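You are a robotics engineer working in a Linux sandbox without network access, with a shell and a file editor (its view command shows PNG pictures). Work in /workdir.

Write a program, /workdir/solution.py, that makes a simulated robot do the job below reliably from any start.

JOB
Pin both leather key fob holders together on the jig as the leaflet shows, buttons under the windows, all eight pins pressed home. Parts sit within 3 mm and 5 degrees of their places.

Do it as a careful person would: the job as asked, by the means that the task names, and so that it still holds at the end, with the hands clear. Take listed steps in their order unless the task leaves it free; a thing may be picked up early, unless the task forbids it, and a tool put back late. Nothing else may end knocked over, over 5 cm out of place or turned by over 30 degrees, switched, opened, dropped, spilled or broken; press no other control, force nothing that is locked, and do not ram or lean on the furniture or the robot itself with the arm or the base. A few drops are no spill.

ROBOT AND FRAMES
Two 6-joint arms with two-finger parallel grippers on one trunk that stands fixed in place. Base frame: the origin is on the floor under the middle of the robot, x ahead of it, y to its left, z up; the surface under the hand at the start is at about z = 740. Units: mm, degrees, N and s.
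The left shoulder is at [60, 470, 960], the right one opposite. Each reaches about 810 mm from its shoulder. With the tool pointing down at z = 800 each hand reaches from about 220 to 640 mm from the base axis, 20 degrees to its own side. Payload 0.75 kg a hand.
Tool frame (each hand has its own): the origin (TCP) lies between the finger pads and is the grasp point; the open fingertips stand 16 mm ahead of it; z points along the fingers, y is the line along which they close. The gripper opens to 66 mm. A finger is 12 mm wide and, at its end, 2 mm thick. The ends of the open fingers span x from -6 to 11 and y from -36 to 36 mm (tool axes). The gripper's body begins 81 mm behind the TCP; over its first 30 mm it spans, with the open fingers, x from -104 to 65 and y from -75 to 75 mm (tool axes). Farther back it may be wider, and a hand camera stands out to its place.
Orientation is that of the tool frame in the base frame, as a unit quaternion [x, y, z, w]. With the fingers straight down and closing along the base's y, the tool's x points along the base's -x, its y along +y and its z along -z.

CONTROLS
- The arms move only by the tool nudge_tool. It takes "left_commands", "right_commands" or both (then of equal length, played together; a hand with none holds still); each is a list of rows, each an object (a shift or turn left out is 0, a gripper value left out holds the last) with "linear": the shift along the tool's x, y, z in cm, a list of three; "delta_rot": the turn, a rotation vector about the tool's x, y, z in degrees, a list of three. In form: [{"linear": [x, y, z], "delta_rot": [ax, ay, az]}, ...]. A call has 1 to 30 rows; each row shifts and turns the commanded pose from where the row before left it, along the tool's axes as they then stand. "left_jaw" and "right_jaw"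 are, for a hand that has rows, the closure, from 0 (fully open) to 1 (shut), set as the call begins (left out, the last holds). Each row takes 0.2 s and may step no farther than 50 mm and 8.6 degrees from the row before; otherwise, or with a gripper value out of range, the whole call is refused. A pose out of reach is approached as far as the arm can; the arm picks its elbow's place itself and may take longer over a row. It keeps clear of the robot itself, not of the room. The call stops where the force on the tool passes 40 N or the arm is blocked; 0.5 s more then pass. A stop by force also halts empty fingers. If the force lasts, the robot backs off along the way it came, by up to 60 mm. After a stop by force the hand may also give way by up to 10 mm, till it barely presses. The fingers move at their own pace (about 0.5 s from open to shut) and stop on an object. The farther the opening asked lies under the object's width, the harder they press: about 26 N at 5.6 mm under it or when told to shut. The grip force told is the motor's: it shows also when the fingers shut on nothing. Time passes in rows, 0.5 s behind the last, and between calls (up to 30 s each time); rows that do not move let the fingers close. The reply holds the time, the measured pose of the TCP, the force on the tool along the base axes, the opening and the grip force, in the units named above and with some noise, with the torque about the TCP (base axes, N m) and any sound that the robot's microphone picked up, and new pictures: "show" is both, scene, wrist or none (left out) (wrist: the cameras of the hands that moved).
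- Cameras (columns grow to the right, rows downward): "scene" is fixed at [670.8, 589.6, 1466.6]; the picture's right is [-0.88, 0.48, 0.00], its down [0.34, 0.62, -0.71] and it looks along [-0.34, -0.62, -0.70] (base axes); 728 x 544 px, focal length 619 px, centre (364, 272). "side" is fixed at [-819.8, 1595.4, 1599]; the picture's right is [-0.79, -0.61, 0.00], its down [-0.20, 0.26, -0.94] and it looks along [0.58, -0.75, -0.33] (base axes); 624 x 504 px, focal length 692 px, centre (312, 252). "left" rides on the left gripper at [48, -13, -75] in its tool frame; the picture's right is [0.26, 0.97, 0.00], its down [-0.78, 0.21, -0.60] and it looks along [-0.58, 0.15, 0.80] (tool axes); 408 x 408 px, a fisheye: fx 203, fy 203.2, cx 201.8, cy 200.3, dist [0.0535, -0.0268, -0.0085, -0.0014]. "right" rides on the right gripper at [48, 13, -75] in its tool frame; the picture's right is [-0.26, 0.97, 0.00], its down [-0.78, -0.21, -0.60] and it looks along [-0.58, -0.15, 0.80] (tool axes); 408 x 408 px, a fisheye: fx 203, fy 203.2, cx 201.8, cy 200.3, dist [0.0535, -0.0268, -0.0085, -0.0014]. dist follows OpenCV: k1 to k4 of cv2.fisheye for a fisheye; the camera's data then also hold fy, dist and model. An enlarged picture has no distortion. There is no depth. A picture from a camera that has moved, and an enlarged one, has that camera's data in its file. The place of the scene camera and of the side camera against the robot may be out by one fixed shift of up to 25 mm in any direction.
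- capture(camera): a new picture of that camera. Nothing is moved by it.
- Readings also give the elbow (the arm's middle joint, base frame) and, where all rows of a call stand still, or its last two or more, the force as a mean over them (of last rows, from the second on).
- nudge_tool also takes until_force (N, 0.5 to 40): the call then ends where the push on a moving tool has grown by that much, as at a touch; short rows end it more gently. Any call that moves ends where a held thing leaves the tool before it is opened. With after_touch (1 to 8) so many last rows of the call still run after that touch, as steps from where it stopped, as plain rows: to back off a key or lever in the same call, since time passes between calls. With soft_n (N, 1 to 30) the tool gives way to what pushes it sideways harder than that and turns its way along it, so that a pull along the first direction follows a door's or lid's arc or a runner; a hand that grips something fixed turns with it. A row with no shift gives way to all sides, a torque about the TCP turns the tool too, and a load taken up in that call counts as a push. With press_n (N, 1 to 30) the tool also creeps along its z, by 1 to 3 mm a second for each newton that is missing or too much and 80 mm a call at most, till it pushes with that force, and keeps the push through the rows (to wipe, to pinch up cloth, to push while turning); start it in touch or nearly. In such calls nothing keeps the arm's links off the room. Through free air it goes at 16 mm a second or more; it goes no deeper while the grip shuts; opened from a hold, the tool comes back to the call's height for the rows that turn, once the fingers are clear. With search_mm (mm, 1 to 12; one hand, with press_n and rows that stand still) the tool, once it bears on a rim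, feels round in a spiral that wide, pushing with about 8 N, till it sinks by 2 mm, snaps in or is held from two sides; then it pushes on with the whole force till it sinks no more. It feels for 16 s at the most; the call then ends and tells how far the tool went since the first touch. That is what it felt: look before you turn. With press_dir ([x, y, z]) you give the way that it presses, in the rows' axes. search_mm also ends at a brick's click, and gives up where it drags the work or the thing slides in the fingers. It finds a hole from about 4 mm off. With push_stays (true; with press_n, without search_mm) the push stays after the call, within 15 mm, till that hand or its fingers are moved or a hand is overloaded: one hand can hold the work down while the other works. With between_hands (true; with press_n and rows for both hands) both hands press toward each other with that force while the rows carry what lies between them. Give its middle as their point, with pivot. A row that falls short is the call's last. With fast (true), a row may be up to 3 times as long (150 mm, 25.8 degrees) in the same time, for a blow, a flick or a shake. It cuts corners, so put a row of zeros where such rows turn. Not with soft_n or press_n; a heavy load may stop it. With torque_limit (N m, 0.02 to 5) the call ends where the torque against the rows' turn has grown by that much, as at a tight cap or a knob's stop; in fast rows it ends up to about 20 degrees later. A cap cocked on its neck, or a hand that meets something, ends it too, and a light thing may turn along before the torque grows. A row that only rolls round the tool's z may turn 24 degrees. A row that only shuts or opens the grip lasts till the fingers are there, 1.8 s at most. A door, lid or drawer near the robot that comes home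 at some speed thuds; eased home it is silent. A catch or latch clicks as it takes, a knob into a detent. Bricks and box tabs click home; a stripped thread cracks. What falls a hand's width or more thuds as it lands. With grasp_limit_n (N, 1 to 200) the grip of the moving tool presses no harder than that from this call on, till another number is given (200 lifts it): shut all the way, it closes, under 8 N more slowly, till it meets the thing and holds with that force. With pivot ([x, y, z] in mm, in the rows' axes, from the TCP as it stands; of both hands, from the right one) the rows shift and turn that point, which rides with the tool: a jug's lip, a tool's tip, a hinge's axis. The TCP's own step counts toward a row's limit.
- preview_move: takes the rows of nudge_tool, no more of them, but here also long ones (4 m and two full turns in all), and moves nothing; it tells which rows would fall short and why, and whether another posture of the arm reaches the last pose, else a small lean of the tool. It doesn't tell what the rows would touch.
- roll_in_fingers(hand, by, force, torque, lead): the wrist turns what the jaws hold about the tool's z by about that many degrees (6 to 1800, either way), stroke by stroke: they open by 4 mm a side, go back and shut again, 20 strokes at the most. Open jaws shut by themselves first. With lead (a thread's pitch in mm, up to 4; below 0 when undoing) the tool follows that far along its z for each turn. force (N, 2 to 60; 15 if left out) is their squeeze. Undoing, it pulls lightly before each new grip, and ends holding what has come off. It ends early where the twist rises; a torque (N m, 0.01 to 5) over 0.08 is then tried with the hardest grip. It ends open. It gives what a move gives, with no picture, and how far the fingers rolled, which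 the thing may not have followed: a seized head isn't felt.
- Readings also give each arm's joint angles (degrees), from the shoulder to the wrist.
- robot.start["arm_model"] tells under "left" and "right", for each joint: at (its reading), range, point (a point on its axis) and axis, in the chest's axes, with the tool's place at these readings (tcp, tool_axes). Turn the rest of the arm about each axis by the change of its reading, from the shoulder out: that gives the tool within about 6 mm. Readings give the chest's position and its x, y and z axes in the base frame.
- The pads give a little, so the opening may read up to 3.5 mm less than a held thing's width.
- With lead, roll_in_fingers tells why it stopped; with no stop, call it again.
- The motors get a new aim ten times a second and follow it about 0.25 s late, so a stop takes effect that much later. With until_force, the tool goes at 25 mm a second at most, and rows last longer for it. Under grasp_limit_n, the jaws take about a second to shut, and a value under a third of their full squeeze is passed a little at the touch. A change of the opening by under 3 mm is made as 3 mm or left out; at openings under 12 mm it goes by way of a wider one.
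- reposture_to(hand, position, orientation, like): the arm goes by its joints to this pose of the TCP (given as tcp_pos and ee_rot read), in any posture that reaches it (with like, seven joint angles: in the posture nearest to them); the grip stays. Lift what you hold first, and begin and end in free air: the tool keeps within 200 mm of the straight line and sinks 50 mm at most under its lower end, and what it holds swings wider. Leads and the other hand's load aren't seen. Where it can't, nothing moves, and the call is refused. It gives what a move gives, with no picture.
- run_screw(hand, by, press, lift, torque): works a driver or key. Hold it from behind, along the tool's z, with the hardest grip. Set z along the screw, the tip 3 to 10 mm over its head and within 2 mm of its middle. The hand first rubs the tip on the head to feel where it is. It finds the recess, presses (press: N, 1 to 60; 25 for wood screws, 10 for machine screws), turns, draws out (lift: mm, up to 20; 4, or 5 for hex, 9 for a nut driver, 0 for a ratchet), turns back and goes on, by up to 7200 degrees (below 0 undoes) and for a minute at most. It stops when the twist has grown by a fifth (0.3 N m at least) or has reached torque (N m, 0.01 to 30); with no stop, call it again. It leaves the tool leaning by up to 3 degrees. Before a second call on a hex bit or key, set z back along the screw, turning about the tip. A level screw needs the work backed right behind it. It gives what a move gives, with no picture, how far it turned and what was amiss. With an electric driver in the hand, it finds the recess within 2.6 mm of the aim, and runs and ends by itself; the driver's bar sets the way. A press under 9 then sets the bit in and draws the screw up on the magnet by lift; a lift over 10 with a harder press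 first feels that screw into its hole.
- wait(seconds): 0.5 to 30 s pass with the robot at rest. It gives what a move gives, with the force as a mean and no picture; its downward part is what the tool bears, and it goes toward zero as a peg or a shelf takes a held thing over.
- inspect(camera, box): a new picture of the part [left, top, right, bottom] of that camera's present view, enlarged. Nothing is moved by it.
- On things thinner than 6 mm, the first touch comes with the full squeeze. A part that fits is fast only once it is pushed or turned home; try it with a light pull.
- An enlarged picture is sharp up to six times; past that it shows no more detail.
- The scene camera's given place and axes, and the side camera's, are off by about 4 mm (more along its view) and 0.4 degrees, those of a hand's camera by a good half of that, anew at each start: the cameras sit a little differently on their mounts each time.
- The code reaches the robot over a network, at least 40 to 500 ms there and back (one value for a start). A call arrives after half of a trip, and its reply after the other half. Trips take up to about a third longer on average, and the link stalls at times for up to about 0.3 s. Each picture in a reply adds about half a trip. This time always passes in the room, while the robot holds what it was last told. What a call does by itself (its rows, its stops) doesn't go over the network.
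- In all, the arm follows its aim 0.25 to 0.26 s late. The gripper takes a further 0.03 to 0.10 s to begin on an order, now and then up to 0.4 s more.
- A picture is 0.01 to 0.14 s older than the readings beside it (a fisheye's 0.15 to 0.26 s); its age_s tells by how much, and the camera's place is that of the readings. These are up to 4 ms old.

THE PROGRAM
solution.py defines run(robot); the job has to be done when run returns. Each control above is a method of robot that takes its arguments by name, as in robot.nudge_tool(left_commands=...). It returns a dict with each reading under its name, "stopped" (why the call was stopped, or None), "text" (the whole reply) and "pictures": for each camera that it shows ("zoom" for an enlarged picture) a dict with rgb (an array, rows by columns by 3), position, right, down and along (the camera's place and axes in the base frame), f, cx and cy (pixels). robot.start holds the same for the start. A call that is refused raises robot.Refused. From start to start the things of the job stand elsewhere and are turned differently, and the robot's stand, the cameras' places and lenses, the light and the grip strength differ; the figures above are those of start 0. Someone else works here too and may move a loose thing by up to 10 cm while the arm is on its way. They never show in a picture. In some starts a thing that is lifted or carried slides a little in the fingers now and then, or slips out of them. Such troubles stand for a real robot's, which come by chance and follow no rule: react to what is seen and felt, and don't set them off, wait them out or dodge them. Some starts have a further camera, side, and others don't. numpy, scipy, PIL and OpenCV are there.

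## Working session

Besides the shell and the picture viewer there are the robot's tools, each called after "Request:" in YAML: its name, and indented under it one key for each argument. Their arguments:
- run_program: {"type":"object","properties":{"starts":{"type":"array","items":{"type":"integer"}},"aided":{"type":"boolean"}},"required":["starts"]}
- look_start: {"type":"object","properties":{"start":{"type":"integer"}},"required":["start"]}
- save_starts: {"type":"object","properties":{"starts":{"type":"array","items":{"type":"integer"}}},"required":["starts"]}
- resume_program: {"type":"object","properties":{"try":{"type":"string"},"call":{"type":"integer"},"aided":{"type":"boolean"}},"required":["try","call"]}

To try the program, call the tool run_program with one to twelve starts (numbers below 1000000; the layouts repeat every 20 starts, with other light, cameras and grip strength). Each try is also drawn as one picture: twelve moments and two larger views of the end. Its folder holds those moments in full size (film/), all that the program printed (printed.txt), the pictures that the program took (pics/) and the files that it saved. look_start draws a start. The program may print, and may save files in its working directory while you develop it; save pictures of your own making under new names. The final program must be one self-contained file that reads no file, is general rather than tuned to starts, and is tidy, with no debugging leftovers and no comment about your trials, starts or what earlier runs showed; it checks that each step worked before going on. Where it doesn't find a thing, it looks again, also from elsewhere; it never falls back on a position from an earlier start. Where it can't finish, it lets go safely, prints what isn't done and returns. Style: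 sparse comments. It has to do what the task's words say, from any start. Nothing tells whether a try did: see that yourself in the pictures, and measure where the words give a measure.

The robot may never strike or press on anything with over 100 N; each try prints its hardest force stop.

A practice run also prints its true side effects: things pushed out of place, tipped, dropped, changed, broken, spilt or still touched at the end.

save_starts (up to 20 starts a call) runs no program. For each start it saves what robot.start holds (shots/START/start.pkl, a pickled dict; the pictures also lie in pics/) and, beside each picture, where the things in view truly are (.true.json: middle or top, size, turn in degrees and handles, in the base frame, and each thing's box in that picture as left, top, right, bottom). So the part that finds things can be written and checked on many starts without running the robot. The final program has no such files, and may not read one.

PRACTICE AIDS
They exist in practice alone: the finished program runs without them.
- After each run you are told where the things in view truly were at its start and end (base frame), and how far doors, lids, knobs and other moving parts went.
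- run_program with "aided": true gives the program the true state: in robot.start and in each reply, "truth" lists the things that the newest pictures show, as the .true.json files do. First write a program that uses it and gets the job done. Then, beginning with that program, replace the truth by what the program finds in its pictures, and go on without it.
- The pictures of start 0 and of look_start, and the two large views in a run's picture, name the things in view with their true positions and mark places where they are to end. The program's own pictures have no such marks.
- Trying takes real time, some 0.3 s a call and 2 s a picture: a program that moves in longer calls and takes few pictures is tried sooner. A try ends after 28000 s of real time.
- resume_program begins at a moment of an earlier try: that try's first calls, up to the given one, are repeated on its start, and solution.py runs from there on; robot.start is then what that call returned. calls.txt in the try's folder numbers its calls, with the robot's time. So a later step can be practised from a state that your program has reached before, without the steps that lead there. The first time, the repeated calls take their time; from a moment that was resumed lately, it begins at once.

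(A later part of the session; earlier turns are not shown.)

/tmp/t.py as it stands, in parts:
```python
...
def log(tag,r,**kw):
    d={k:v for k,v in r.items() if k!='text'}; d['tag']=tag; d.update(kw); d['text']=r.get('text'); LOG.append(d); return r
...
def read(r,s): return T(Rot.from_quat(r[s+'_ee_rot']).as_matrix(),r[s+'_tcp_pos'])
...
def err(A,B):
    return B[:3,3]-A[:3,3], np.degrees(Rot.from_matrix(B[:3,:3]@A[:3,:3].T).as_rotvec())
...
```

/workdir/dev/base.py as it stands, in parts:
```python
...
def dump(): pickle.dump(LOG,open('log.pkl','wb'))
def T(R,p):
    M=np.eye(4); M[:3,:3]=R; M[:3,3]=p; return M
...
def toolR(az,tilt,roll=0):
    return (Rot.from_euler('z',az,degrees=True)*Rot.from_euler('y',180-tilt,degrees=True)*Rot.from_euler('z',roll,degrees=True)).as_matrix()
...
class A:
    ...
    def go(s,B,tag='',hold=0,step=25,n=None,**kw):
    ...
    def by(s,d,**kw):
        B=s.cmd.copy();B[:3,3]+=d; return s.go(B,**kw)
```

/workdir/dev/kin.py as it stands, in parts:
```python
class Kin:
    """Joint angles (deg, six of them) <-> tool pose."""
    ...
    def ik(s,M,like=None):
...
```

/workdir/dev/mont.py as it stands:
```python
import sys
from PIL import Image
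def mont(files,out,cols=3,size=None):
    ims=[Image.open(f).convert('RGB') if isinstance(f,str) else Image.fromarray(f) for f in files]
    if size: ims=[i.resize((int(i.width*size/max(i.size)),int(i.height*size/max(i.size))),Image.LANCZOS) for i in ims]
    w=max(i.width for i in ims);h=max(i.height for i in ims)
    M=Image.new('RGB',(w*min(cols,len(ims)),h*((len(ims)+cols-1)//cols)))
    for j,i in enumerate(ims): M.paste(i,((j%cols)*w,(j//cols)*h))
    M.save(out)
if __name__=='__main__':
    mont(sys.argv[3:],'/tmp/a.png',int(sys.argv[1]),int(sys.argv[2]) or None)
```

```bash
cd /workdir; cat dev/base.py dev/kin.py > /tmp/t.py; cat >> /tmp/t.py <<'EOF'
st=pickle.load(open(f'shots/0/start.pkl','rb'));k=Kin(st,'left')
LG=pickle.load(open('runs/004_start0/log.pkl','rb'))
q0=k.ik(LG[0]['cmd']);print(q0)
for j in range(6):
    rs=[r for r in LG if r['tag']==f'j{j}']
    c=np.array([k.ik(r['cmd'])-q0 for r in rs]); m=np.array([k.ik(read(r,'left'))-q0 for r in rs])
    print('joint',j); print(' cmd',' '.join('%.2f'%v for v in c[:,j])); print(' got',' '.join('%.2f'%v for v in m[:,j])); print(' others sd',m.std(0))
for r in LG:
    if r['tag'] in('wait','big','move'): print(r['tag'],r['t'],k.ik(read(r,'left'))-k.ik(r['cmd']),err(r['cmd'],read(r,'left'))[0],r['left_ft_force'])
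EOF
python3 /tmp/t.py
```

```text
[ 50.58  32.97  88.82 -52.08  27.13  71.48]
joint 0
 cmd 0.25 0.50 0.75 1.00 1.25 1.50 1.50 1.50 1.50 1.25 1.00 0.75 0.50 0.25 -0.00 -0.25 -0.50 -0.75 -1.00 -1.25 -1.50 -1.50 -1.50 -1.50 -1.25 -1.00 -0.75 -0.50 -0.25 -0.00 -0.00 -0.00
 got 0.11 0.25 0.62 0.86 1.17 1.48 1.48 1.48 1.48 1.49 1.22 1.11 0.70 0.41 0.08 -0.24 -0.34 -0.56 -0.89 -1.16 -1.22 -1.23 -1.24 -1.24 -1.30 -1.23 -0.86 -0.56 -0.41 -0.16 -0.16 -0.15
 others sd [0.97 0.07 0.07 0.36 0.08 0.36]
joint 1
 cmd 0.25 0.50 0.75 1.00 1.25 1.50 1.50 1.50 1.50 1.25 1.00 0.75 0.50 0.25 0.00 -0.25 -0.50 -0.75 -1.00 -1.25 -1.50 -1.50 -1.50 -1.50 -1.25 -1.00 -0.75 -0.50 -0.25 0.00 0.00 0.00
 got -0.00 0.15 0.28 0.54 0.85 1.32 1.33 1.34 1.35 1.42 1.33 1.34 1.35 1.32 1.33 1.12 0.85 0.60 0.38 0.04 -0.20 -0.34 -0.36 -0.38 -0.41 -0.44 -0.41 -0.37 -0.47 -0.23 -0.24 -0.23
 others sd [0.03 0.73 0.11 0.37 0.14 0.4 ]
joint 2
 cmd 0.25 0.50 0.75 1.00 1.25 1.50 1.50 1.50 1.50 1.25 1.00 0.75 0.50 0.25 -0.00 -0.25 -0.50 -0.75 -1.00 -1.25 -1.50 -1.50 -1.50 -1.50 -1.25 -1.00 -0.75 -0.50 -0.25 -0.00 -0.00 -0.00
 got -0.16 -0.09 0.27 0.50 0.80 1.11 1.12 1.15 1.19 1.14 1.07 0.99 0.67 0.35 -0.05 -0.26 -0.41 -0.73 -0.82 -1.04 -1.18 -1.26 -1.24 -1.28 -1.27 -1.35 -1.25 -1.07 -0.46 -0.51 -0.51 -0.50
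 others sd [0.05 0.08 0.89 0.4  0.16 0.44]
joint 3
 cmd 0.67 1.33 2.00 2.67 3.33 4.00 4.00 4.00 4.00 3.33 2.67 2.00 1.33 0.67 0.00 -0.67 -1.33 -2.00 -2.67 -3.33 -4.00 -4.00 -4.00 -4.00 -3.33 -2.67 -2.00 -1.33 -0.67 0.00 0.00 0.00
 got 0.76 1.51 2.11 3.10 3.02 4.54 4.54 4.51 4.58 4.67 3.49 2.06 2.07 2.08 1.19 0.44 -0.58 -1.67 -2.39 -1.94 -3.83 -3.82 -3.88 -3.97 -2.38 -2.26 -2.11 -1.33 -1.05 0.67 0.67 0.67
 others sd [0.03 0.04 0.08 2.75 0.13 0.45]
joint 4
 cmd 0.50 1.00 1.50 2.00 2.50 3.00 3.00 3.00 3.00 2.50 2.00 1.50 1.00 0.50 -0.00 -0.50 -1.00 -1.50 -2.00 -2.50 -3.00 -3.00 -3.00 -3.00 -2.50 -2.00 -1.50 -1.00 -0.50 -0.00 -0.00 -0.00
 got 0.18 0.88 1.21 2.00 2.31 2.77 2.98 2.97 2.97 3.03 2.70 1.76 1.31 0.62 0.41 -0.23 -0.64 -0.77 -1.50 -1.99 -2.52 -2.66 -2.44 -2.42 -2.57 -2.05 -1.44 -0.80 -0.34 -0.42 -0.43 -0.20
 others sd [0.04 0.05 0.09 0.26 1.88 0.29]
joint 5
 cmd 0.67 1.33 2.00 2.67 3.33 4.00 4.00 4.00 4.00 3.33 2.67 2.00 1.33 0.67 -0.00 -0.67 -1.33 -2.00 -2.67 -3.33 -4.00 -4.00 -4.00 -4.00 -3.33 -2.67 -2.00 -1.33 -0.67 -0.00 -0.00 -0.00
 got -0.30 -0.11 1.90 2.03 2.96 4.27 4.24 4.27 4.27 3.15 1.74 1.74 1.09 0.08 0.04 -1.47 -1.66 -2.55 -2.52 -3.71 -4.45 -4.49 -4.47 -4.33 -4.30 -2.95 -2.92 -1.67 -0.36 -0.78 -0.65 -0.62
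 others sd [0.04 0.02 0.06 0.29 0.11 2.8 ]
move 2.6 [ 0.16 -0.6  -0.13  1.48  0.55 -1.1 ] [-1.8 -0.7  5. ] [-1.7, 0.5, 1.4]
wait 5.3 [ 0.16 -0.41 -0.19  1.34  0.49 -1.18] [-1.6 -0.9  3.6] [0.0, 1.2, 0.7]
wait 7.9 [ 0.17 -0.35 -0.21  1.21  0.53 -1.22] [-1.5 -0.9  3.3] [-0.8, 0.5, 1.1]
wait 10.5 [ 0.17 -0.31 -0.24  1.2   0.52 -1.2 ] [-1.4 -1.   3.1] [-0.5, 0.7, 1.1]
wait 13.1 [ 0.17 -0.29 -0.21  1.12  0.48 -1.12] [-1.4 -0.9  2.8] [-0.4, 0.7, 0.7]
wait 15.7 [ 0.13 -0.23 -0.22  1.06  0.42 -1.07] [-1.1 -0.8  2.3] [-0.7, -0.3, 0.5]
wait 18.3 [ 0.13 -0.2  -0.25  1.15  0.44 -1.13] [-1.1 -0.8  2.1] [-0.2, -0.1, 0.5]
big 175.8 [-0.04  1.57  0.25 -0.12 -0.3   0.08] [ -1.4   1.5 -17.3] [-0.7, 0.2, -2.8]
wait 176.9 [-0.02  1.44  0.21  0.02 -0.14  0.02] [ -1.5   1.6 -16.1] [0.8, -1.0, -3.4]
wait 178.0 [-0.01  1.44  0.1   0.16 -0.06 -0.13] [ -1.4   1.3 -15.6] [0.8, -0.8, -2.0]
wait 179.1 [-0.05  1.4   0.08  0.32 -0.15 -0.28] [ -1.2   1.2 -15.1] [0.6, -1.3, -1.5]
wait 180.2 [-0.03  1.32  0.13  0.07 -0.16 -0.1 ] [ -1.1   1.2 -14.3] [0.4, -0.3, -2.1]
wait 181.2 [-0.02  1.31  0.05  0.12 -0.06 -0.05] [ -1.    1.1 -13.9] [0.8, -0.8, -2.2]
wait 186.8 [-0.04  1.16 -0.04  0.08 -0.07 -0.09] [ -0.4   0.8 -11.7] [0.2, -0.6, -1.7]
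wait 192.5 [-0.05  1.05 -0.15  0.37  0.02 -0.28] [ -0.3   0.5 -10.2] [0.8, -1.1, -1.9]
wait 198.1 [-0.06  0.95 -0.2   0.28  0.06 -0.29] [ 0.1  0.5 -8.8] [0.5, -0.8, -1.3]
big 199.0 [-0.05 -0.35 -0.49  0.42  0.39 -0.32] [ 1.9 -0.7  6.1] [0.2, -0.1, 0.8]
wait 200.2 [-0.05 -0.33 -0.45  0.32  0.34 -0.22] [ 1.9 -0.6  5.7] [0.3, -0.6, 1.1]
wait 201.3 [-0.06 -0.31 -0.39  0.26  0.26 -0.25] [ 1.8 -0.6  5.3] [0.6, 0.0, 1.4]
wait 202.4 [-0.05 -0.26 -0.47  0.48  0.4  -0.48] [ 1.7 -0.5  4.9] [0.9, 0.1, 1.0]
wait 203.5 [-0.04 -0.27 -0.37  0.36  0.35 -0.34] [ 1.5 -0.3  4.6] [0.0, 0.6, 1.1]
wait 204.6 [-0.05 -0.26 -0.32  0.32  0.27 -0.39] [ 1.4 -0.3  4.3] [-1.1, 0.1, 1.0]
wait 210.2 [-0.05 -0.16 -0.28  0.32  0.2  -0.33] [ 1.1 -0.3  3. ] [0.3, 0.2, 0.4]
wait 215.8 [-0.05 -0.1  -0.19  0.18  0.13 -0.13] [ 0.9 -0.1  2. ] [0.1, 0.4, 1.2]
wait 221.4 [-0.04 -0.04 -0.22  0.36  0.2  -0.42] [0.7 0.  1.3] [-0.7, 1.4, 1.2]
big 222.4 [-0.08 -0.34  0.33  0.38  0.31 -0.42] [-0.7  2.4  0.7] [-2.7, 3.4, 1.1]
wait 223.5 [-0.08 -0.34  0.25  0.57  0.26 -0.58] [-0.6  1.9  1.1] [-2.0, 3.3, 0.6]
wait 224.6 [-0.08 -0.3   0.15  0.64  0.3  -0.66] [-0.4  1.7  1.2] [-2.6, 3.4, 1.0]
wait 225.7 [-0.05 -0.28  0.16  0.31  0.31 -0.24] [-0.3  1.6  1.3] [-2.1, 2.5, 1.2]
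wait 226.8 [-0.04 -0.26  0.09  0.37  0.35 -0.3 ] [-0.2  1.4  1.4] [-2.7, 2.9, 0.9]
wait 227.9 [-0.08 -0.29  0.07  0.74  0.28 -0.62] [-0.3  1.3  1.5] [-2.4, 2.9, 1.9]
wait 233.6 [-0.04 -0.22 -0.    0.42  0.25 -0.34] [-0.   0.8  1.6] [-1.7, 1.6, 1.2]
wait 239.2 [-0.05 -0.09 -0.23  0.57  0.32 -0.51] [0.5 0.3 1.6] [-2.0, 1.8, 0.4]
wait 244.8 [-0.04 -0.04 -0.29  0.57  0.33 -0.5 ] [0.6 0.1 1.4] [-0.5, 1.6, 0.8]
big 245.8 [-0.08  1.3  -0.85  1.13  0.15 -1.1 ] [ 0.9 -1.  -9.2] [2.8, -3.4, -2.1]
wait 246.9 [-0.1   1.2  -0.67  0.98  0.02 -1.08] [ 0.7 -0.6 -9.1] [3.4, -3.0, -1.6]
wait 248.0 [-0.11  1.18 -0.65  0.99  0.02 -1.09] [ 0.7 -0.5 -9. ] [2.8, -3.0, -1.6]
wait 249.1 [-0.15  1.14 -0.6   0.99 -0.01 -1.12] [ 0.8 -0.2 -8.9] [2.8, -3.2, -2.3]
wait 250.2 [-0.14  1.11 -0.56  0.98 -0.01 -1.1 ] [ 0.7 -0.1 -8.8] [2.9, -3.3, -0.9]
wait 251.3 [-0.14  1.09 -0.57  1.02  0.   -1.15] [ 0.7 -0.1 -8.6] [3.4, -3.3, -1.8]
wait 256.9 [-0.06  0.96 -0.45  0.69  0.19 -0.75] [ 0.3  0.3 -7.8] [2.5, -2.4, -1.6]
wait 262.5 [-0.05  0.83 -0.47  0.9   0.29 -0.98] [ 0.2  0.3 -6.7] [1.8, -1.8, -0.7]
wait 268.1 [-0.1   0.69 -0.29  0.73  0.08 -0.92] [ 0.2  0.5 -6. ] [1.7, -1.4, -0.8]
```

```bash
cd /workdir && cat > dev/cam.py <<'EOF'
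def camR(p): return np.array([p['right'],p['down'],p['along']],float).T
def campose(p): 
    U,_,V=np.linalg.svd(camR(p)); return T(U@V,p['position'])
def proj_c(p,X):
    X=np.asarray(X,float)
    if p.get('model')=='fisheye':
        r=np.hypot(X[...,0],X[...,1])+1e-9; th=np.arctan2(r,X[...,2]); k=p['dist']
        td=th*(1+k[0]*th**2+k[1]*th**4+k[2]*th**6+k[3]*th**8)
        return np.stack([p['f']*td*X[...,0]/r+p['cx'],p['fy']*td*X[...,1]/r+p['cy']],-1)
    return np.stack([p['f']*X[...,0]/X[...,2]+p['cx'],p.get('fy',p['f'])*X[...,1]/X[...,2]+p['cy']],-1)
def proj(p,X,C=None):
    C=campose(p) if C is None else C
    return proj_c(p,(np.asarray(X,float)-C[:3,3])@C[:3,:3])
def boxof(p,X,rad):
    X=np.asarray(X,float);C=campose(p)
    uv=proj(p,[X+C[:3,0]*rad,X-C[:3,0]*rad,X+C[:3,1]*rad,X-C[:3,1]*rad])
    h,w=p['rgb'].shape[:2]
    return [int(max(0,uv[:,0].min())),int(max(0,uv[:,1].min())),int(min(w,uv[:,0].max())),int(min(h,uv[:,1].max()))]
EOF
cat dev/base.py dev/kin.py dev/cam.py > solution.py; cat >> solution.py <<'EOF'
def rep(robot,a,k,M,tag='rep'):
    q=k.ik(M)
    r=robot.reposture_to(hand=a.s,position=list(M[:3,3]),orientation=list(Rot.from_matrix(M[:3,:3]).as_quat()),like=list(np.insert(q,2,0)))
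    a.cmd=M.copy(); log(tag,r,cmd=M.copy(),side=a.s); return r
def run(robot):
    L=A(robot,'left'); k=Kin(robot.start,'left'); Rr=A(robot,'right'); kr=Kin(robot.start,'right')
    sc=robot.start['pictures']['scene']
    rep(robot,Rr,kr,T(toolR(0,0),[330,-450,1000]))
    P=np.array([540,170,920.]); v=P-sc['position']; v/=np.linalg.norm(v)
    z=np.cross([0,0,1],v); z/=np.linalg.norm(z); z*=np.sign(z[0])
    for nm,R in (('side',np.array([np.cross(-v,z),-v,z]).T),('front',np.array([v,np.cross(z,v),z]).T)):
        rep(robot,L,k,T(R,P))
        for jaw in (0,0.8):
            r=L.by([0,0,0],tag='g',hold=3,left_jaw=jaw)
            M=read(r,'left')
            for c,rad in ((-25,55),(-90,130)):
                log(f'grip_{nm}_{jaw}_{rad}',robot.inspect(camera='scene',box=boxof(sc,M[:3,3]+c*M[:3,2],rad)),M=M)
    L.by([0,0,0],tag='g',hold=3,left_jaw=0)
    rep(robot,L,k,T(toolR(0,0),[330,450,1000]))
    for nm,X,rad in (('jigL',[470,15,785],60),('jigR',[470,-85,785],60),('jig',[470,-35,775],110),('plain',[505,120,765],55),('welt',[489,208,762],65),('win',[505,296,765],55),('rem',[557,-73,761],45),('pin',[580,147,758],45),('rack',[350,230,770],90)):
        log('sc_'+nm,robot.inspect(camera='scene',box=boxof(sc,X,rad)))
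    for a,kk,y,s in ((L,k,15,-1),(Rr,kr,-85,1)):
        for az,tilt,roll,P in ((0,25,0,[470,y,860]),(0,25,0,[475,y,820]),(0,45,0,[480,y,825]),(s*20,60,0,[500,y,840]),(s*70,50,0,[470,y,840]),(s*30,40,180,[450,y,850]),(s*50,20,90*s,[430,y,860]),(0,25,0,[505,y-s*105,800]),(0,25,0,[505,y-s*193,800]),(0,25,0,[505,y-s*281,800]),(0,-20,0,[400,y-s*250,830])):
            M=T(toolR(az,tilt,roll),P)
            if kk.ik(M) is None: print('noik',az,tilt);continue
            M2=M.copy();M2[2,3]+=60
            try: rep(robot,a,kk,M2)
            except robot.Refused as e: print(e);continue
            r=a.go(M,'view',hold=2,show='wrist')
            log('zoom',robot.inspect(camera=a.s,box=[80,40,320,280]),side=a.s,M=read(r,a.s))
            a.go(M2,'up')
        rep(robot,a,kk,T(toolR(0,0),[330,-s*450,1000]))
    dump()
    print('.\n'*1500)
EOF
```

```text
(no output)
```

Request:
run_program:
  starts: [0]
  aided: true

```text
start 0: the program ran to its end; ended at 137 s after 116 calls; force stops 0; side effects: none; picture: runs/005_start0/film.png
truly, at the start (base frame, mm): plain shell middle [505.0, 120.0, 763.0], turned 0.0 degrees; car remote middle [557.0, -73.0, 761.0], turned 94.0 degrees; ring welt middle [489.0, 208.0, 761.0], turned 0.0 degrees; window shell middle [505.0, 296.0, 765.0], turned 0.0 degrees; plain shell middle [505.0, -190.0, 763.0], turned 0.0 degrees; car remote middle [363.0, -210.0, 761.0], turned -68.0 degrees; ring welt middle [489.0, -278.0, 761.0], turned 0.0 degrees; window shell middle [505.0, -366.0, 765.0], turned 0.0 degrees; stitching pin middle [293.0, -10.0, 746.0], turned 180.0 degrees; stitching pin middle [301.0, 251.0, 751.0], turned -159.0 degrees; stitching pin middle [580.0, 147.0, 758.0], turned 2.0 degrees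; stitching pin middle [297.0, 12.0, 746.0], turned -163.0 degrees; stitching pin middle [541.0, 2.0, 758.0], turned 38.0 degrees; stitching pin middle [369.0, -86.0, 758.0], turned -91.0 degrees; stitching pin middle [605.0, -350.0, 746.0], turned 79.0 degrees; stitching pin middle [287.0, -338.0, 746.0], turned 180.0 degrees
truly, at the end (base frame, mm): plain shell middle [505.0, 120.0, 763.0], turned 0.0 degrees; car remote middle [557.0, -73.0, 761.0], turned 94.0 degrees; ring welt middle [489.0, 208.0, 761.0], turned 0.0 degrees; window shell middle [505.0, 296.0, 765.0], turned 0.0 degrees; plain shell middle [505.0, -190.0, 763.0], turned 0.0 degrees; car remote middle [363.0, -210.0, 761.0], turned -68.0 degrees; ring welt middle [489.0, -278.0, 761.0], turned 0.0 degrees; window shell middle [505.0, -366.0, 765.0], turned 0.0 degrees; stitching pin middle [293.0, -10.0, 746.0], turned 180.0 degrees; stitching pin middle [301.0, 251.0, 751.0], turned -159.0 degrees; stitching pin middle [580.0, 147.0, 758.0], turned 2.0 degrees; stitching pin middle [297.0, 12.0, 746.0], turned -163.0 degrees; stitching pin middle [541.0, 2.0, 758.0], turned 38.0 degrees; stitching pin middle [369.0, -86.0, 758.0], turned -91.0 degrees; stitching pin middle [605.0, -350.0, 746.0], turned 79.0 degrees; stitching pin middle [287.0, -338.0, 746.0], turned 180.0 degrees

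.
.
.
.
.
.
.
.
.
.
.
.
.
.
.
.
.
.
.
.
.
.
.
.
.
.
.
.
.
.
.
.
.
.
.
.
.
.
.
.
.
.
.
.
.
.
.
.
.
.
.
.
.
.
.
.
.
.
.
.
.
.
.
.
.
.
.
.
.
.
.
.
.
.
.
.
.
.
.
.
.
.
.
.
.
.
.
.
.
.
.
.
.
.
.
.
.
.
.
.
.
.
.
.
.
.
.
.
.
.
.
.
.
.
.
.
.
.
.
.
.
.
.
.
.
.
.
.
.
.
.
.
.
.
.
.
.
.
.
.
.
.
.
.
.
.
.
.
.
.
.
.
.
.
.
.
.
.
.
.
.
.
.
.
.
.
.
.
.
.
.
.
.
.
.
.
.
.
.
.
.
.
.
.
.
.
.
.
.
.
.
.
.
.
.
.
.
.
.
.
.
.
.
.
.
.
.
.
.
.
.
.
.
.
.
.
.
.
.
.
.
.
.
.
.
.
.
.
.
.
.
.
.
.
.
.
.
.
.
.
.
.
.
.
.
.
.
.
.
.
.
.
.
.
.
.
.
.
.
.
.
.
.
.
.
.
.
.
.
.
.
.
.
.
.
.
.
.
.
.
.
.
.
.
.
.
.
.
.
.
.
.
.
.
.
.
.
.
.
.
.
.
.
.
.
.
.
.
.
.
.
.
.
.
.
.
.
.
.
.
.
.
.
.
.
.
.
.
.
.
.
.
.
.
.
.
.
.
.
.
.
.
.
.
.
.
.
.
.
.
.
.
.
.
.
.
.
.
.
.
.
.
.
.
.
.
.
.
.
.
.
.
.
.
.
.
.
.
.
.
.
.
.
.
.
.
.
.
.
.
.
.
.
.
.
.
.
.
.
.
.
.
.
.
.
.
.
.
.
.
.
.
.
.
.
.
.
.
.
.
.
.
.
.
.
.
.
.
.
.
.
.
.
.
.
.
.
.
.
.
.
.
.
.
.
.
.
.
.
.
.
.
.
.
.
.
.
.
.
.
.
.
.
.
.
.
.
.
.
.
.
.
.
.
.
.
.
.
.
.
.
.
.
.
.
.
.
.
.
.
.
.
.
.
.
.
.
.
.
.
.
.
.
.
.
.
.
.
.
.
.
.
.
.
.
.
.
.
.
.
.
.
.
.
.
.
.
.
.
.
.
.
.
.
.
.
.
.
.
.
.
.
.
.
.
.
.
.
.
.
.
.
.
.
.
.
.
.
.
.
.
.
.
.
.
.
.
.
.
.
.
.
.
.
.
.
.
.
.
.
.
.
.
.
.
.
.
.
.
.
.
.
.
.
.
.
.
.
.
.
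.
.
.
.
.
.
.
.
.
.
.
.
.
.
.
.
.
.
.
.
.
.
.
.
.
.
.
.
.
.
.
.
.
.
.
.
.
.
.
.
.
.
.
.
.
.
.
.
.
.
.
.
.
.
.
.
.
.
.
.
.
.
.
.
.
.
.
.
.
.
.
.
.
.
.
.
.
.
.
.
.
.
.
.
.
.
.
.
.
.
.
.
.
.
.
.
.
.
.
.
.
.
.
.
.
.
.
.
.
.
.
.
.
.
.
.
.
.
.
.
.
.
.
.
.
.
.
.
.
.
.
.
.
.
.
.
.
.
.
.
.
.
.
.
.
.
.
.
.
.
.
.
.
.
.
.
.
.
.
.
.
.
.
.
.
.
.
.
.
.
.
.
.
.
.
.
.
.
.
.
.
.
.
.
.
.
.
.
.
.
.
.
.
.
.
.
.
.
.
.
.
.
.
.
.
.
.
.
.
.
.
.
.
.
.
.
.
.
.
.
.
.
.
.
.
.
.
.
.
.
.
.
.
.
.
.
.
.
.
.
.
.
.
.
.
.
.
.
.
.
.
.
.
.
.
.
.
.
.
.
.
.
.
.
.
.
.
.
.
.
.
.
.
.
.
.
.
.
.
.
.
.
.
.
.
.
.
.
.
.
.
.
.
.
.
.
.
.
.
.
.
.
.
.
.
.
.
.
.
.
.
.
.
.
.
.
.
.
.
.
.
.
.
.
.
.
.
.
.
.
.
.
.
.
.
.
.
.
.
.
.
.
.
.
.
.
.
.
.
.
.
.
.
.
.
.
.
.
.
.
.
.
.
.
.
.
.
.
.
.
.
.
.
.
.
.
.
.
.
.
.
.
.
.
.
.
.
.
.
.
.
.
.
.
.
.
.
.
.
.
.
.
.
.
.
.
.
.
.
.
.
.
.
.
.
.
.
.
.
.
.
.
.
.
.
.
.
.
.
.
.
.
.
.
.
.
.
.
.
.
.
.
.
.
.
.
.
.
.
.
.
.
.
.
.
.
.
.
.
.
.
.
.
.
.
.
.
.
.
.
.
.
.
.
.
.
.
.
.
.
.
.
.
.
.
.
.
.
.
.
.
.
.
.
.
.
.
.
.
.
.
.
.
.
.
.
.
.
.
.
.
.
.
.
.
.
.
.
.
.
.
.
.
.
.
.
.
.
.
.
.
.
.
.
.
.
.
.
.
.
.
.
.
.
.
.
.
.
.
.
.
.
.
.
.
.
.
.
.
.
.
.
.
.
.
.
.
.
.
.
.
.
.
.
.
.
.
.
.
.
.
.
.
.
.
.
.
.
.
.
.
.
.
.
.
.
.
.
.
.
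.
.
.
.
.
.
.
.
.
.
.
.
.
.
.
.
.
.
.
.
.
.
.
.
.
.
.
.
.
.
.
.
.
.
.
.
.
.
.
.
.
.
.
.
.
.
.
.
.
```

```bash
cd /workdir; cat dev/base.py dev/kin.py dev/cam.py > dev/lib0.py; cat > /tmp/t.py <<'EOF'
import sys; sys.path.insert(0,'dev')
from lib0 import *
import cv2
from mont import mont
LG=pickle.load(open('runs/005_start0/log.pkl','rb'))
ims=[]
def ortho(p,O,ex,ey,xr,yr,s,C=None,grid=10):
    xs=np.arange(xr[0],xr[1],1/s);ys=np.arange(yr[0],yr[1],1/s)
    X=O+xs[None,:,None]*ex+ys[:,None,None]*ey
    uv=proj(p,X,C).astype(np.float32)
    im=cv2.remap(p['rgb'],uv[...,0]-.5,uv[...,1]-.5,cv2.INTER_CUBIC)
    im=(255*(im/255.)**.6).astype(np.uint8)
    o=im.copy()
    for x in range(int(xr[0]//grid*grid),int(xr[1])+1,grid):
        cv2.line(o,(int((x-xr[0])*s),0),(int((x-xr[0])*s),2000),(0,255,255) if x else (255,0,0),1)
        if x%(2*grid)==0: cv2.putText(im,str(x),(int((x-xr[0])*s),12),0,.4,(255,0,0));cv2.putText(o,str(x),(int((x-xr[0])*s),12),0,.4,(255,0,0))
    for y in range(int(yr[0]//grid*grid),int(yr[1])+1,grid):
        cv2.line(o,(0,int((y-yr[0])*s)),(2000,int((y-yr[0])*s)),(0,255,255) if y else (255,0,0),1)
        if y%(2*grid)==0:cv2.putText(im,str(y),(0,int((y-yr[0])*s)),0,.4,(255,0,0));cv2.putText(o,str(y),(0,int((y-yr[0])*s)),0,.4,(255,0,0))
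    return cv2.addWeighted(im,.75,o,.25,0)
for r in LG:
    if r['tag'].startswith('grip'):
        p=r['pictures']['zoom'];M=r['M']
        ey=M[:3,0] if 'side' in r['tag'] else M[:3,1]
        if r['tag'].endswith('55'): ims.append(ortho(p,M[:3,3],M[:3,2],ey,(-90,35),(-55,55),5))
        elif '_0_' in r['tag']: ims.append(ortho(p,M[:3,3],M[:3,2],ey,(-230,30),(-140,90),2.4,grid=20))
mont([ims[i] for i in (0,3,2,5)],'/tmp/a.png',2); mont([ims[1],ims[4]],'/tmp/b.png',2)
EOF
python3 /tmp/t.py; sed -n '/^def ortho/,/addWeighted/p' /tmp/t.py > dev/ortho.txt; (echo "import cv2"; cat dev/ortho.txt) >> dev/lib0.py
```

```text
(no output)
```

View /tmp/a.png

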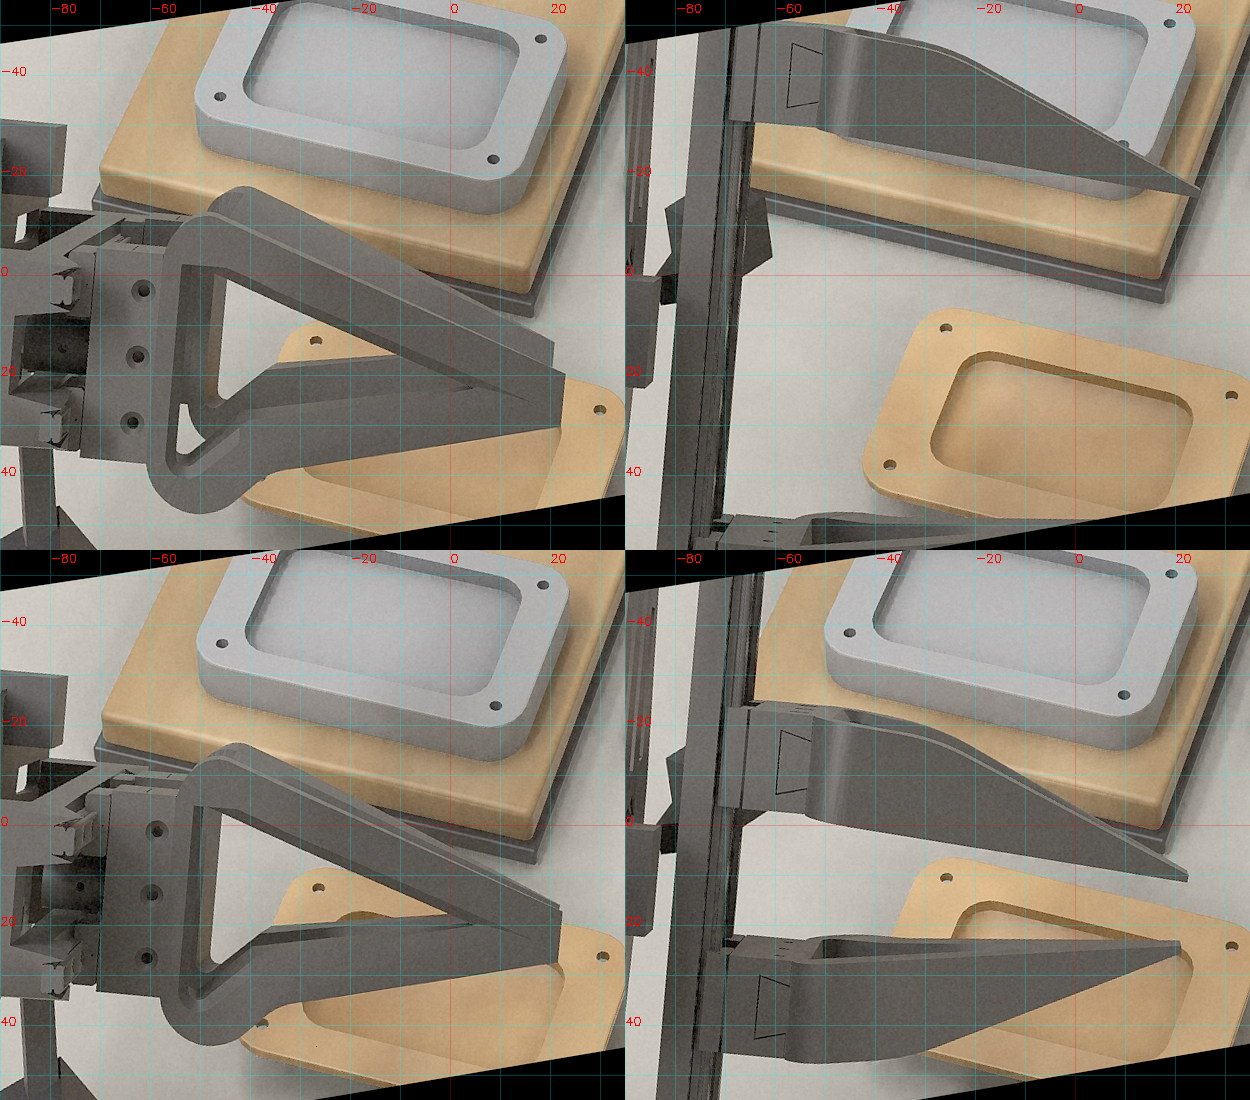

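View /tmp/b.png

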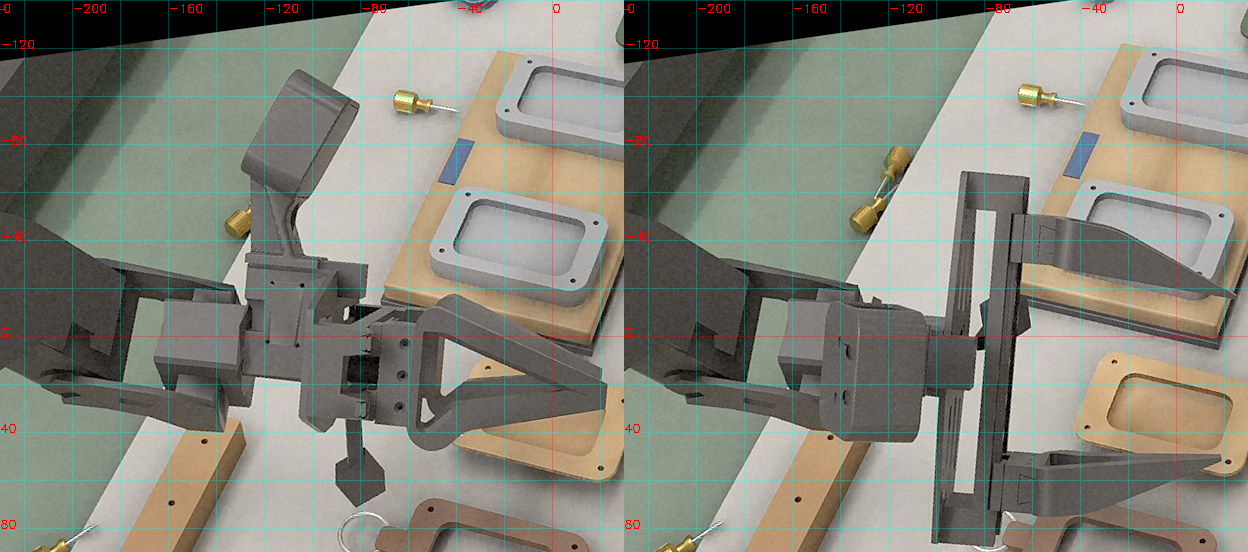

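```bash
cd /workdir; cat > /tmp/t.py <<'EOF'
import sys; sys.path.insert(0,'dev')
from lib0 import *
from mont import mont
LG=pickle.load(open('runs/005_start0/log.pkl','rb'))
v=[r['pictures']['zoom']['rgb'] for r in LG if r['tag']=='zoom']
print(len(v))
mont(v[:11],'/tmp/a.png',4); mont(v[11:],'/tmp/b.png',4)
EOF
python3 /tmp/t.py
```

```text
22
```

View /tmp/a.png

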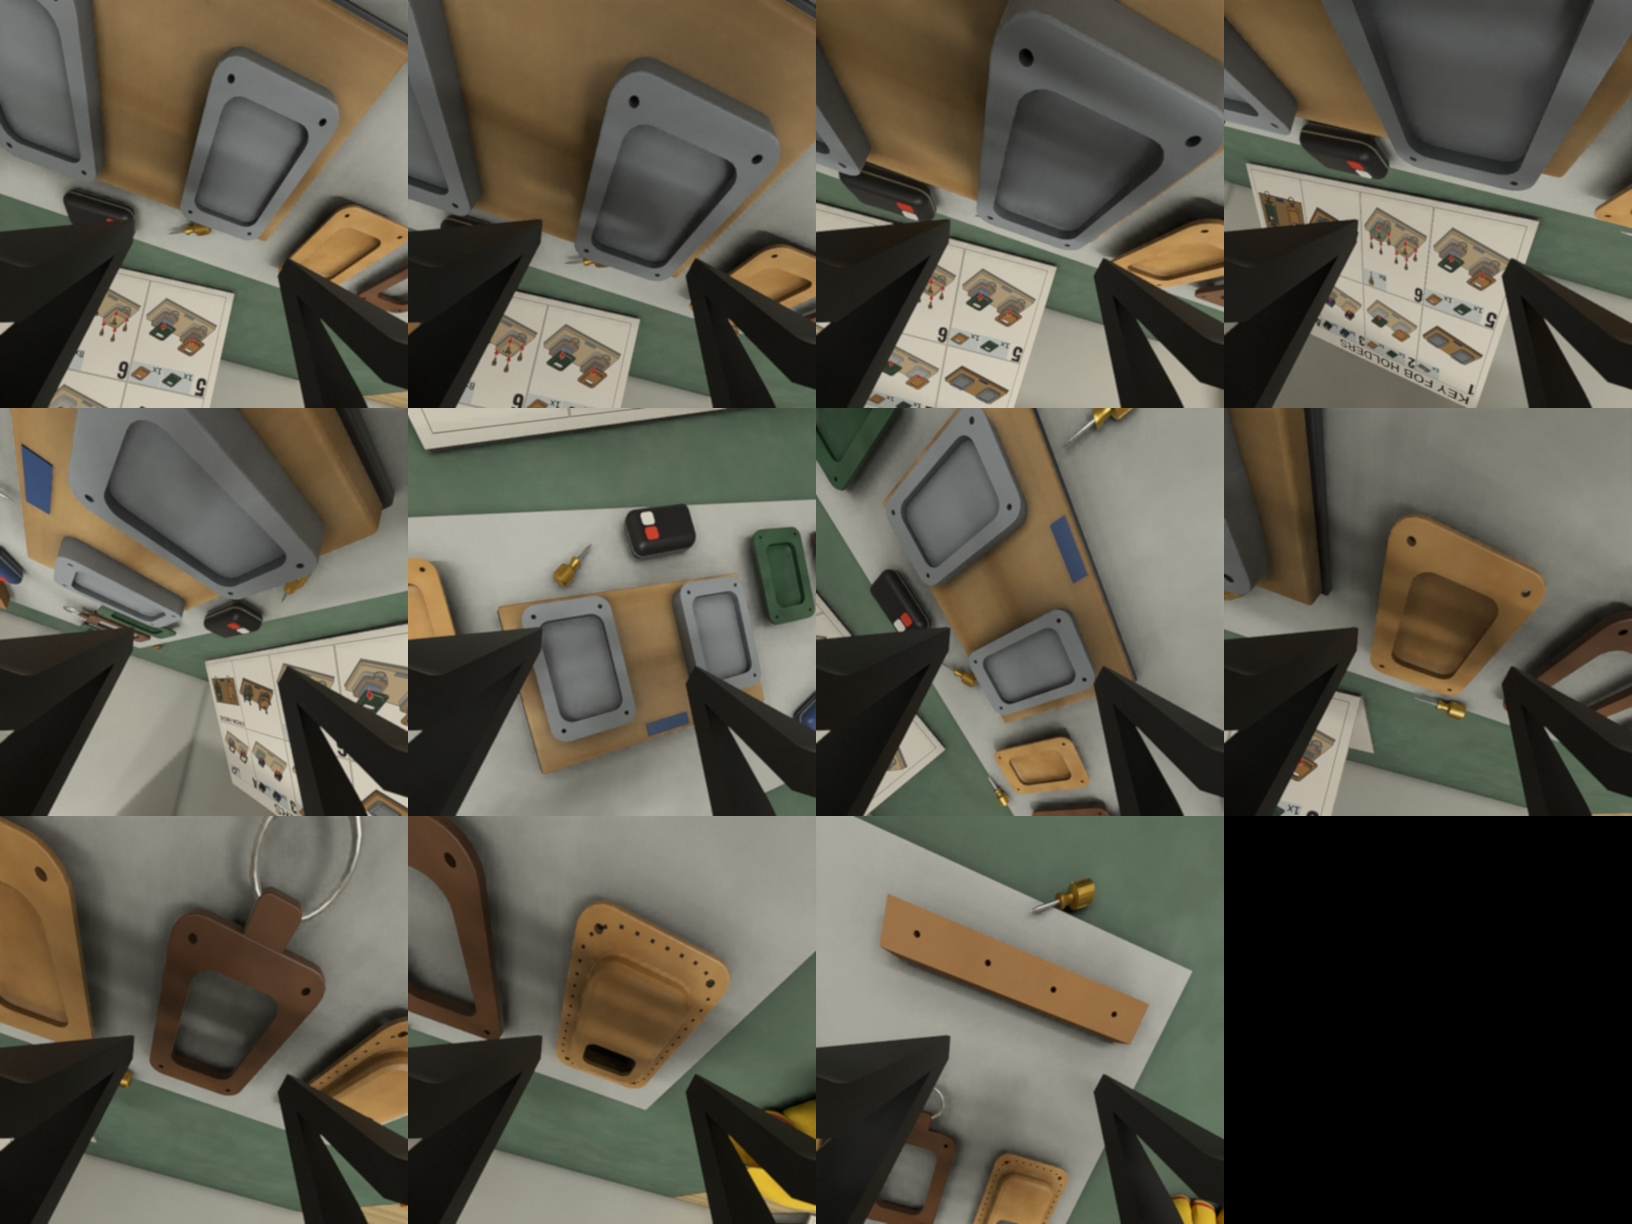

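View /tmp/b.png

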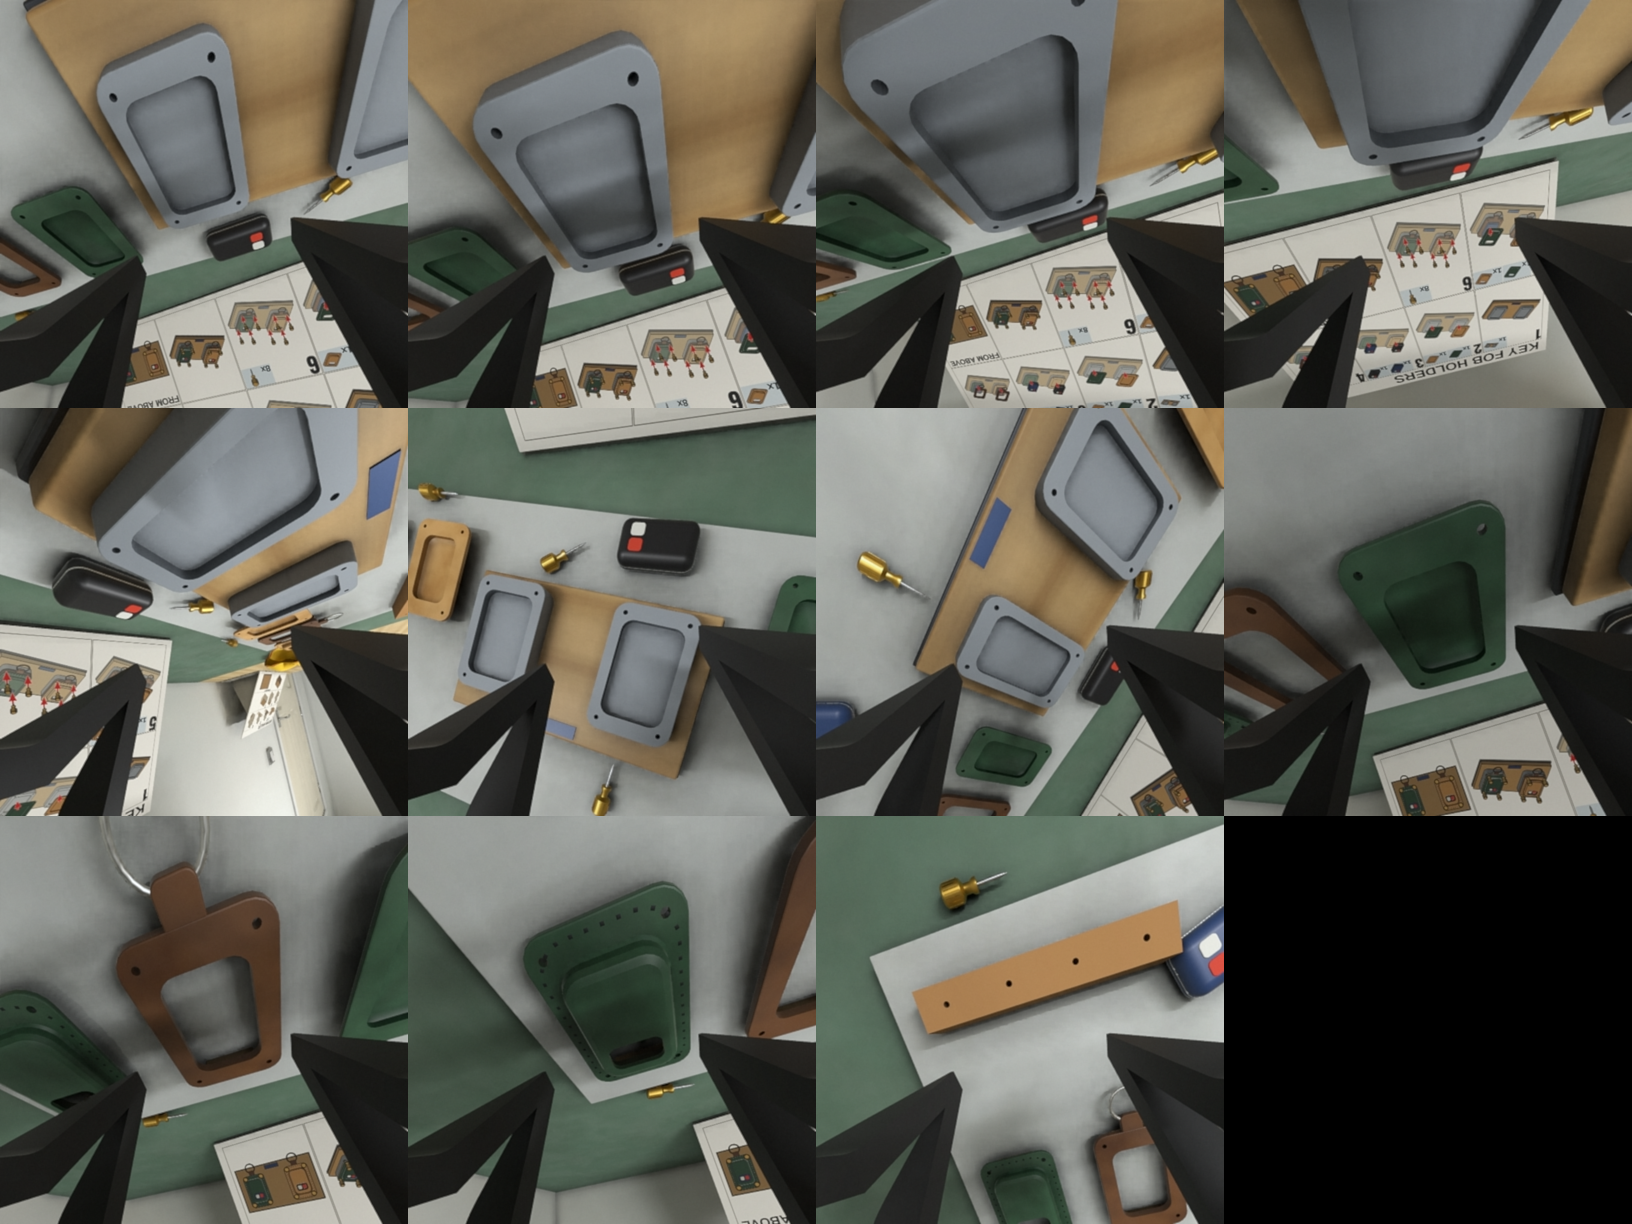

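```bash
cd /workdir; cat > /tmp/t.py <<'EOF'
import sys; sys.path.insert(0,'dev')
from lib0 import *
from mont import mont
LG=pickle.load(open('runs/005_start0/log.pkl','rb'))
Z={r['tag']:r['pictures']['zoom'] for r in LG if r['tag'].startswith('sc_')}
ex=np.array([1.,0,0]);ey=np.array([0,-1.,0])
ims=[ortho(Z['sc_plain'],np.array([505,120,767.]),ex,ey,(-70,70),(-50,50),5),
ortho(Z['sc_welt'],np.array([505,208,764.]),ex,ey,(-85,55),(-50,50),5),
ortho(Z['sc_win'],np.array([505,296,762.]),ex,ey,(-70,70),(-50,50),5),
ortho(Z['sc_pin'],np.array([580,147,758.]),ex,ey,(-35,35),(-25,25),10),
ortho(Z['sc_jig'],np.array([470,-35,782.]),-ey,ex,(-117,117),(-85,85),3),
ortho(Z['sc_rem'],np.array([557,-73,771.]),-ey,ex,(-50,50),(-35,35),7),
]
mont(ims,'/tmp/a.png',2)
EOF
python3 /tmp/t.py
```

```text
(no output)
```

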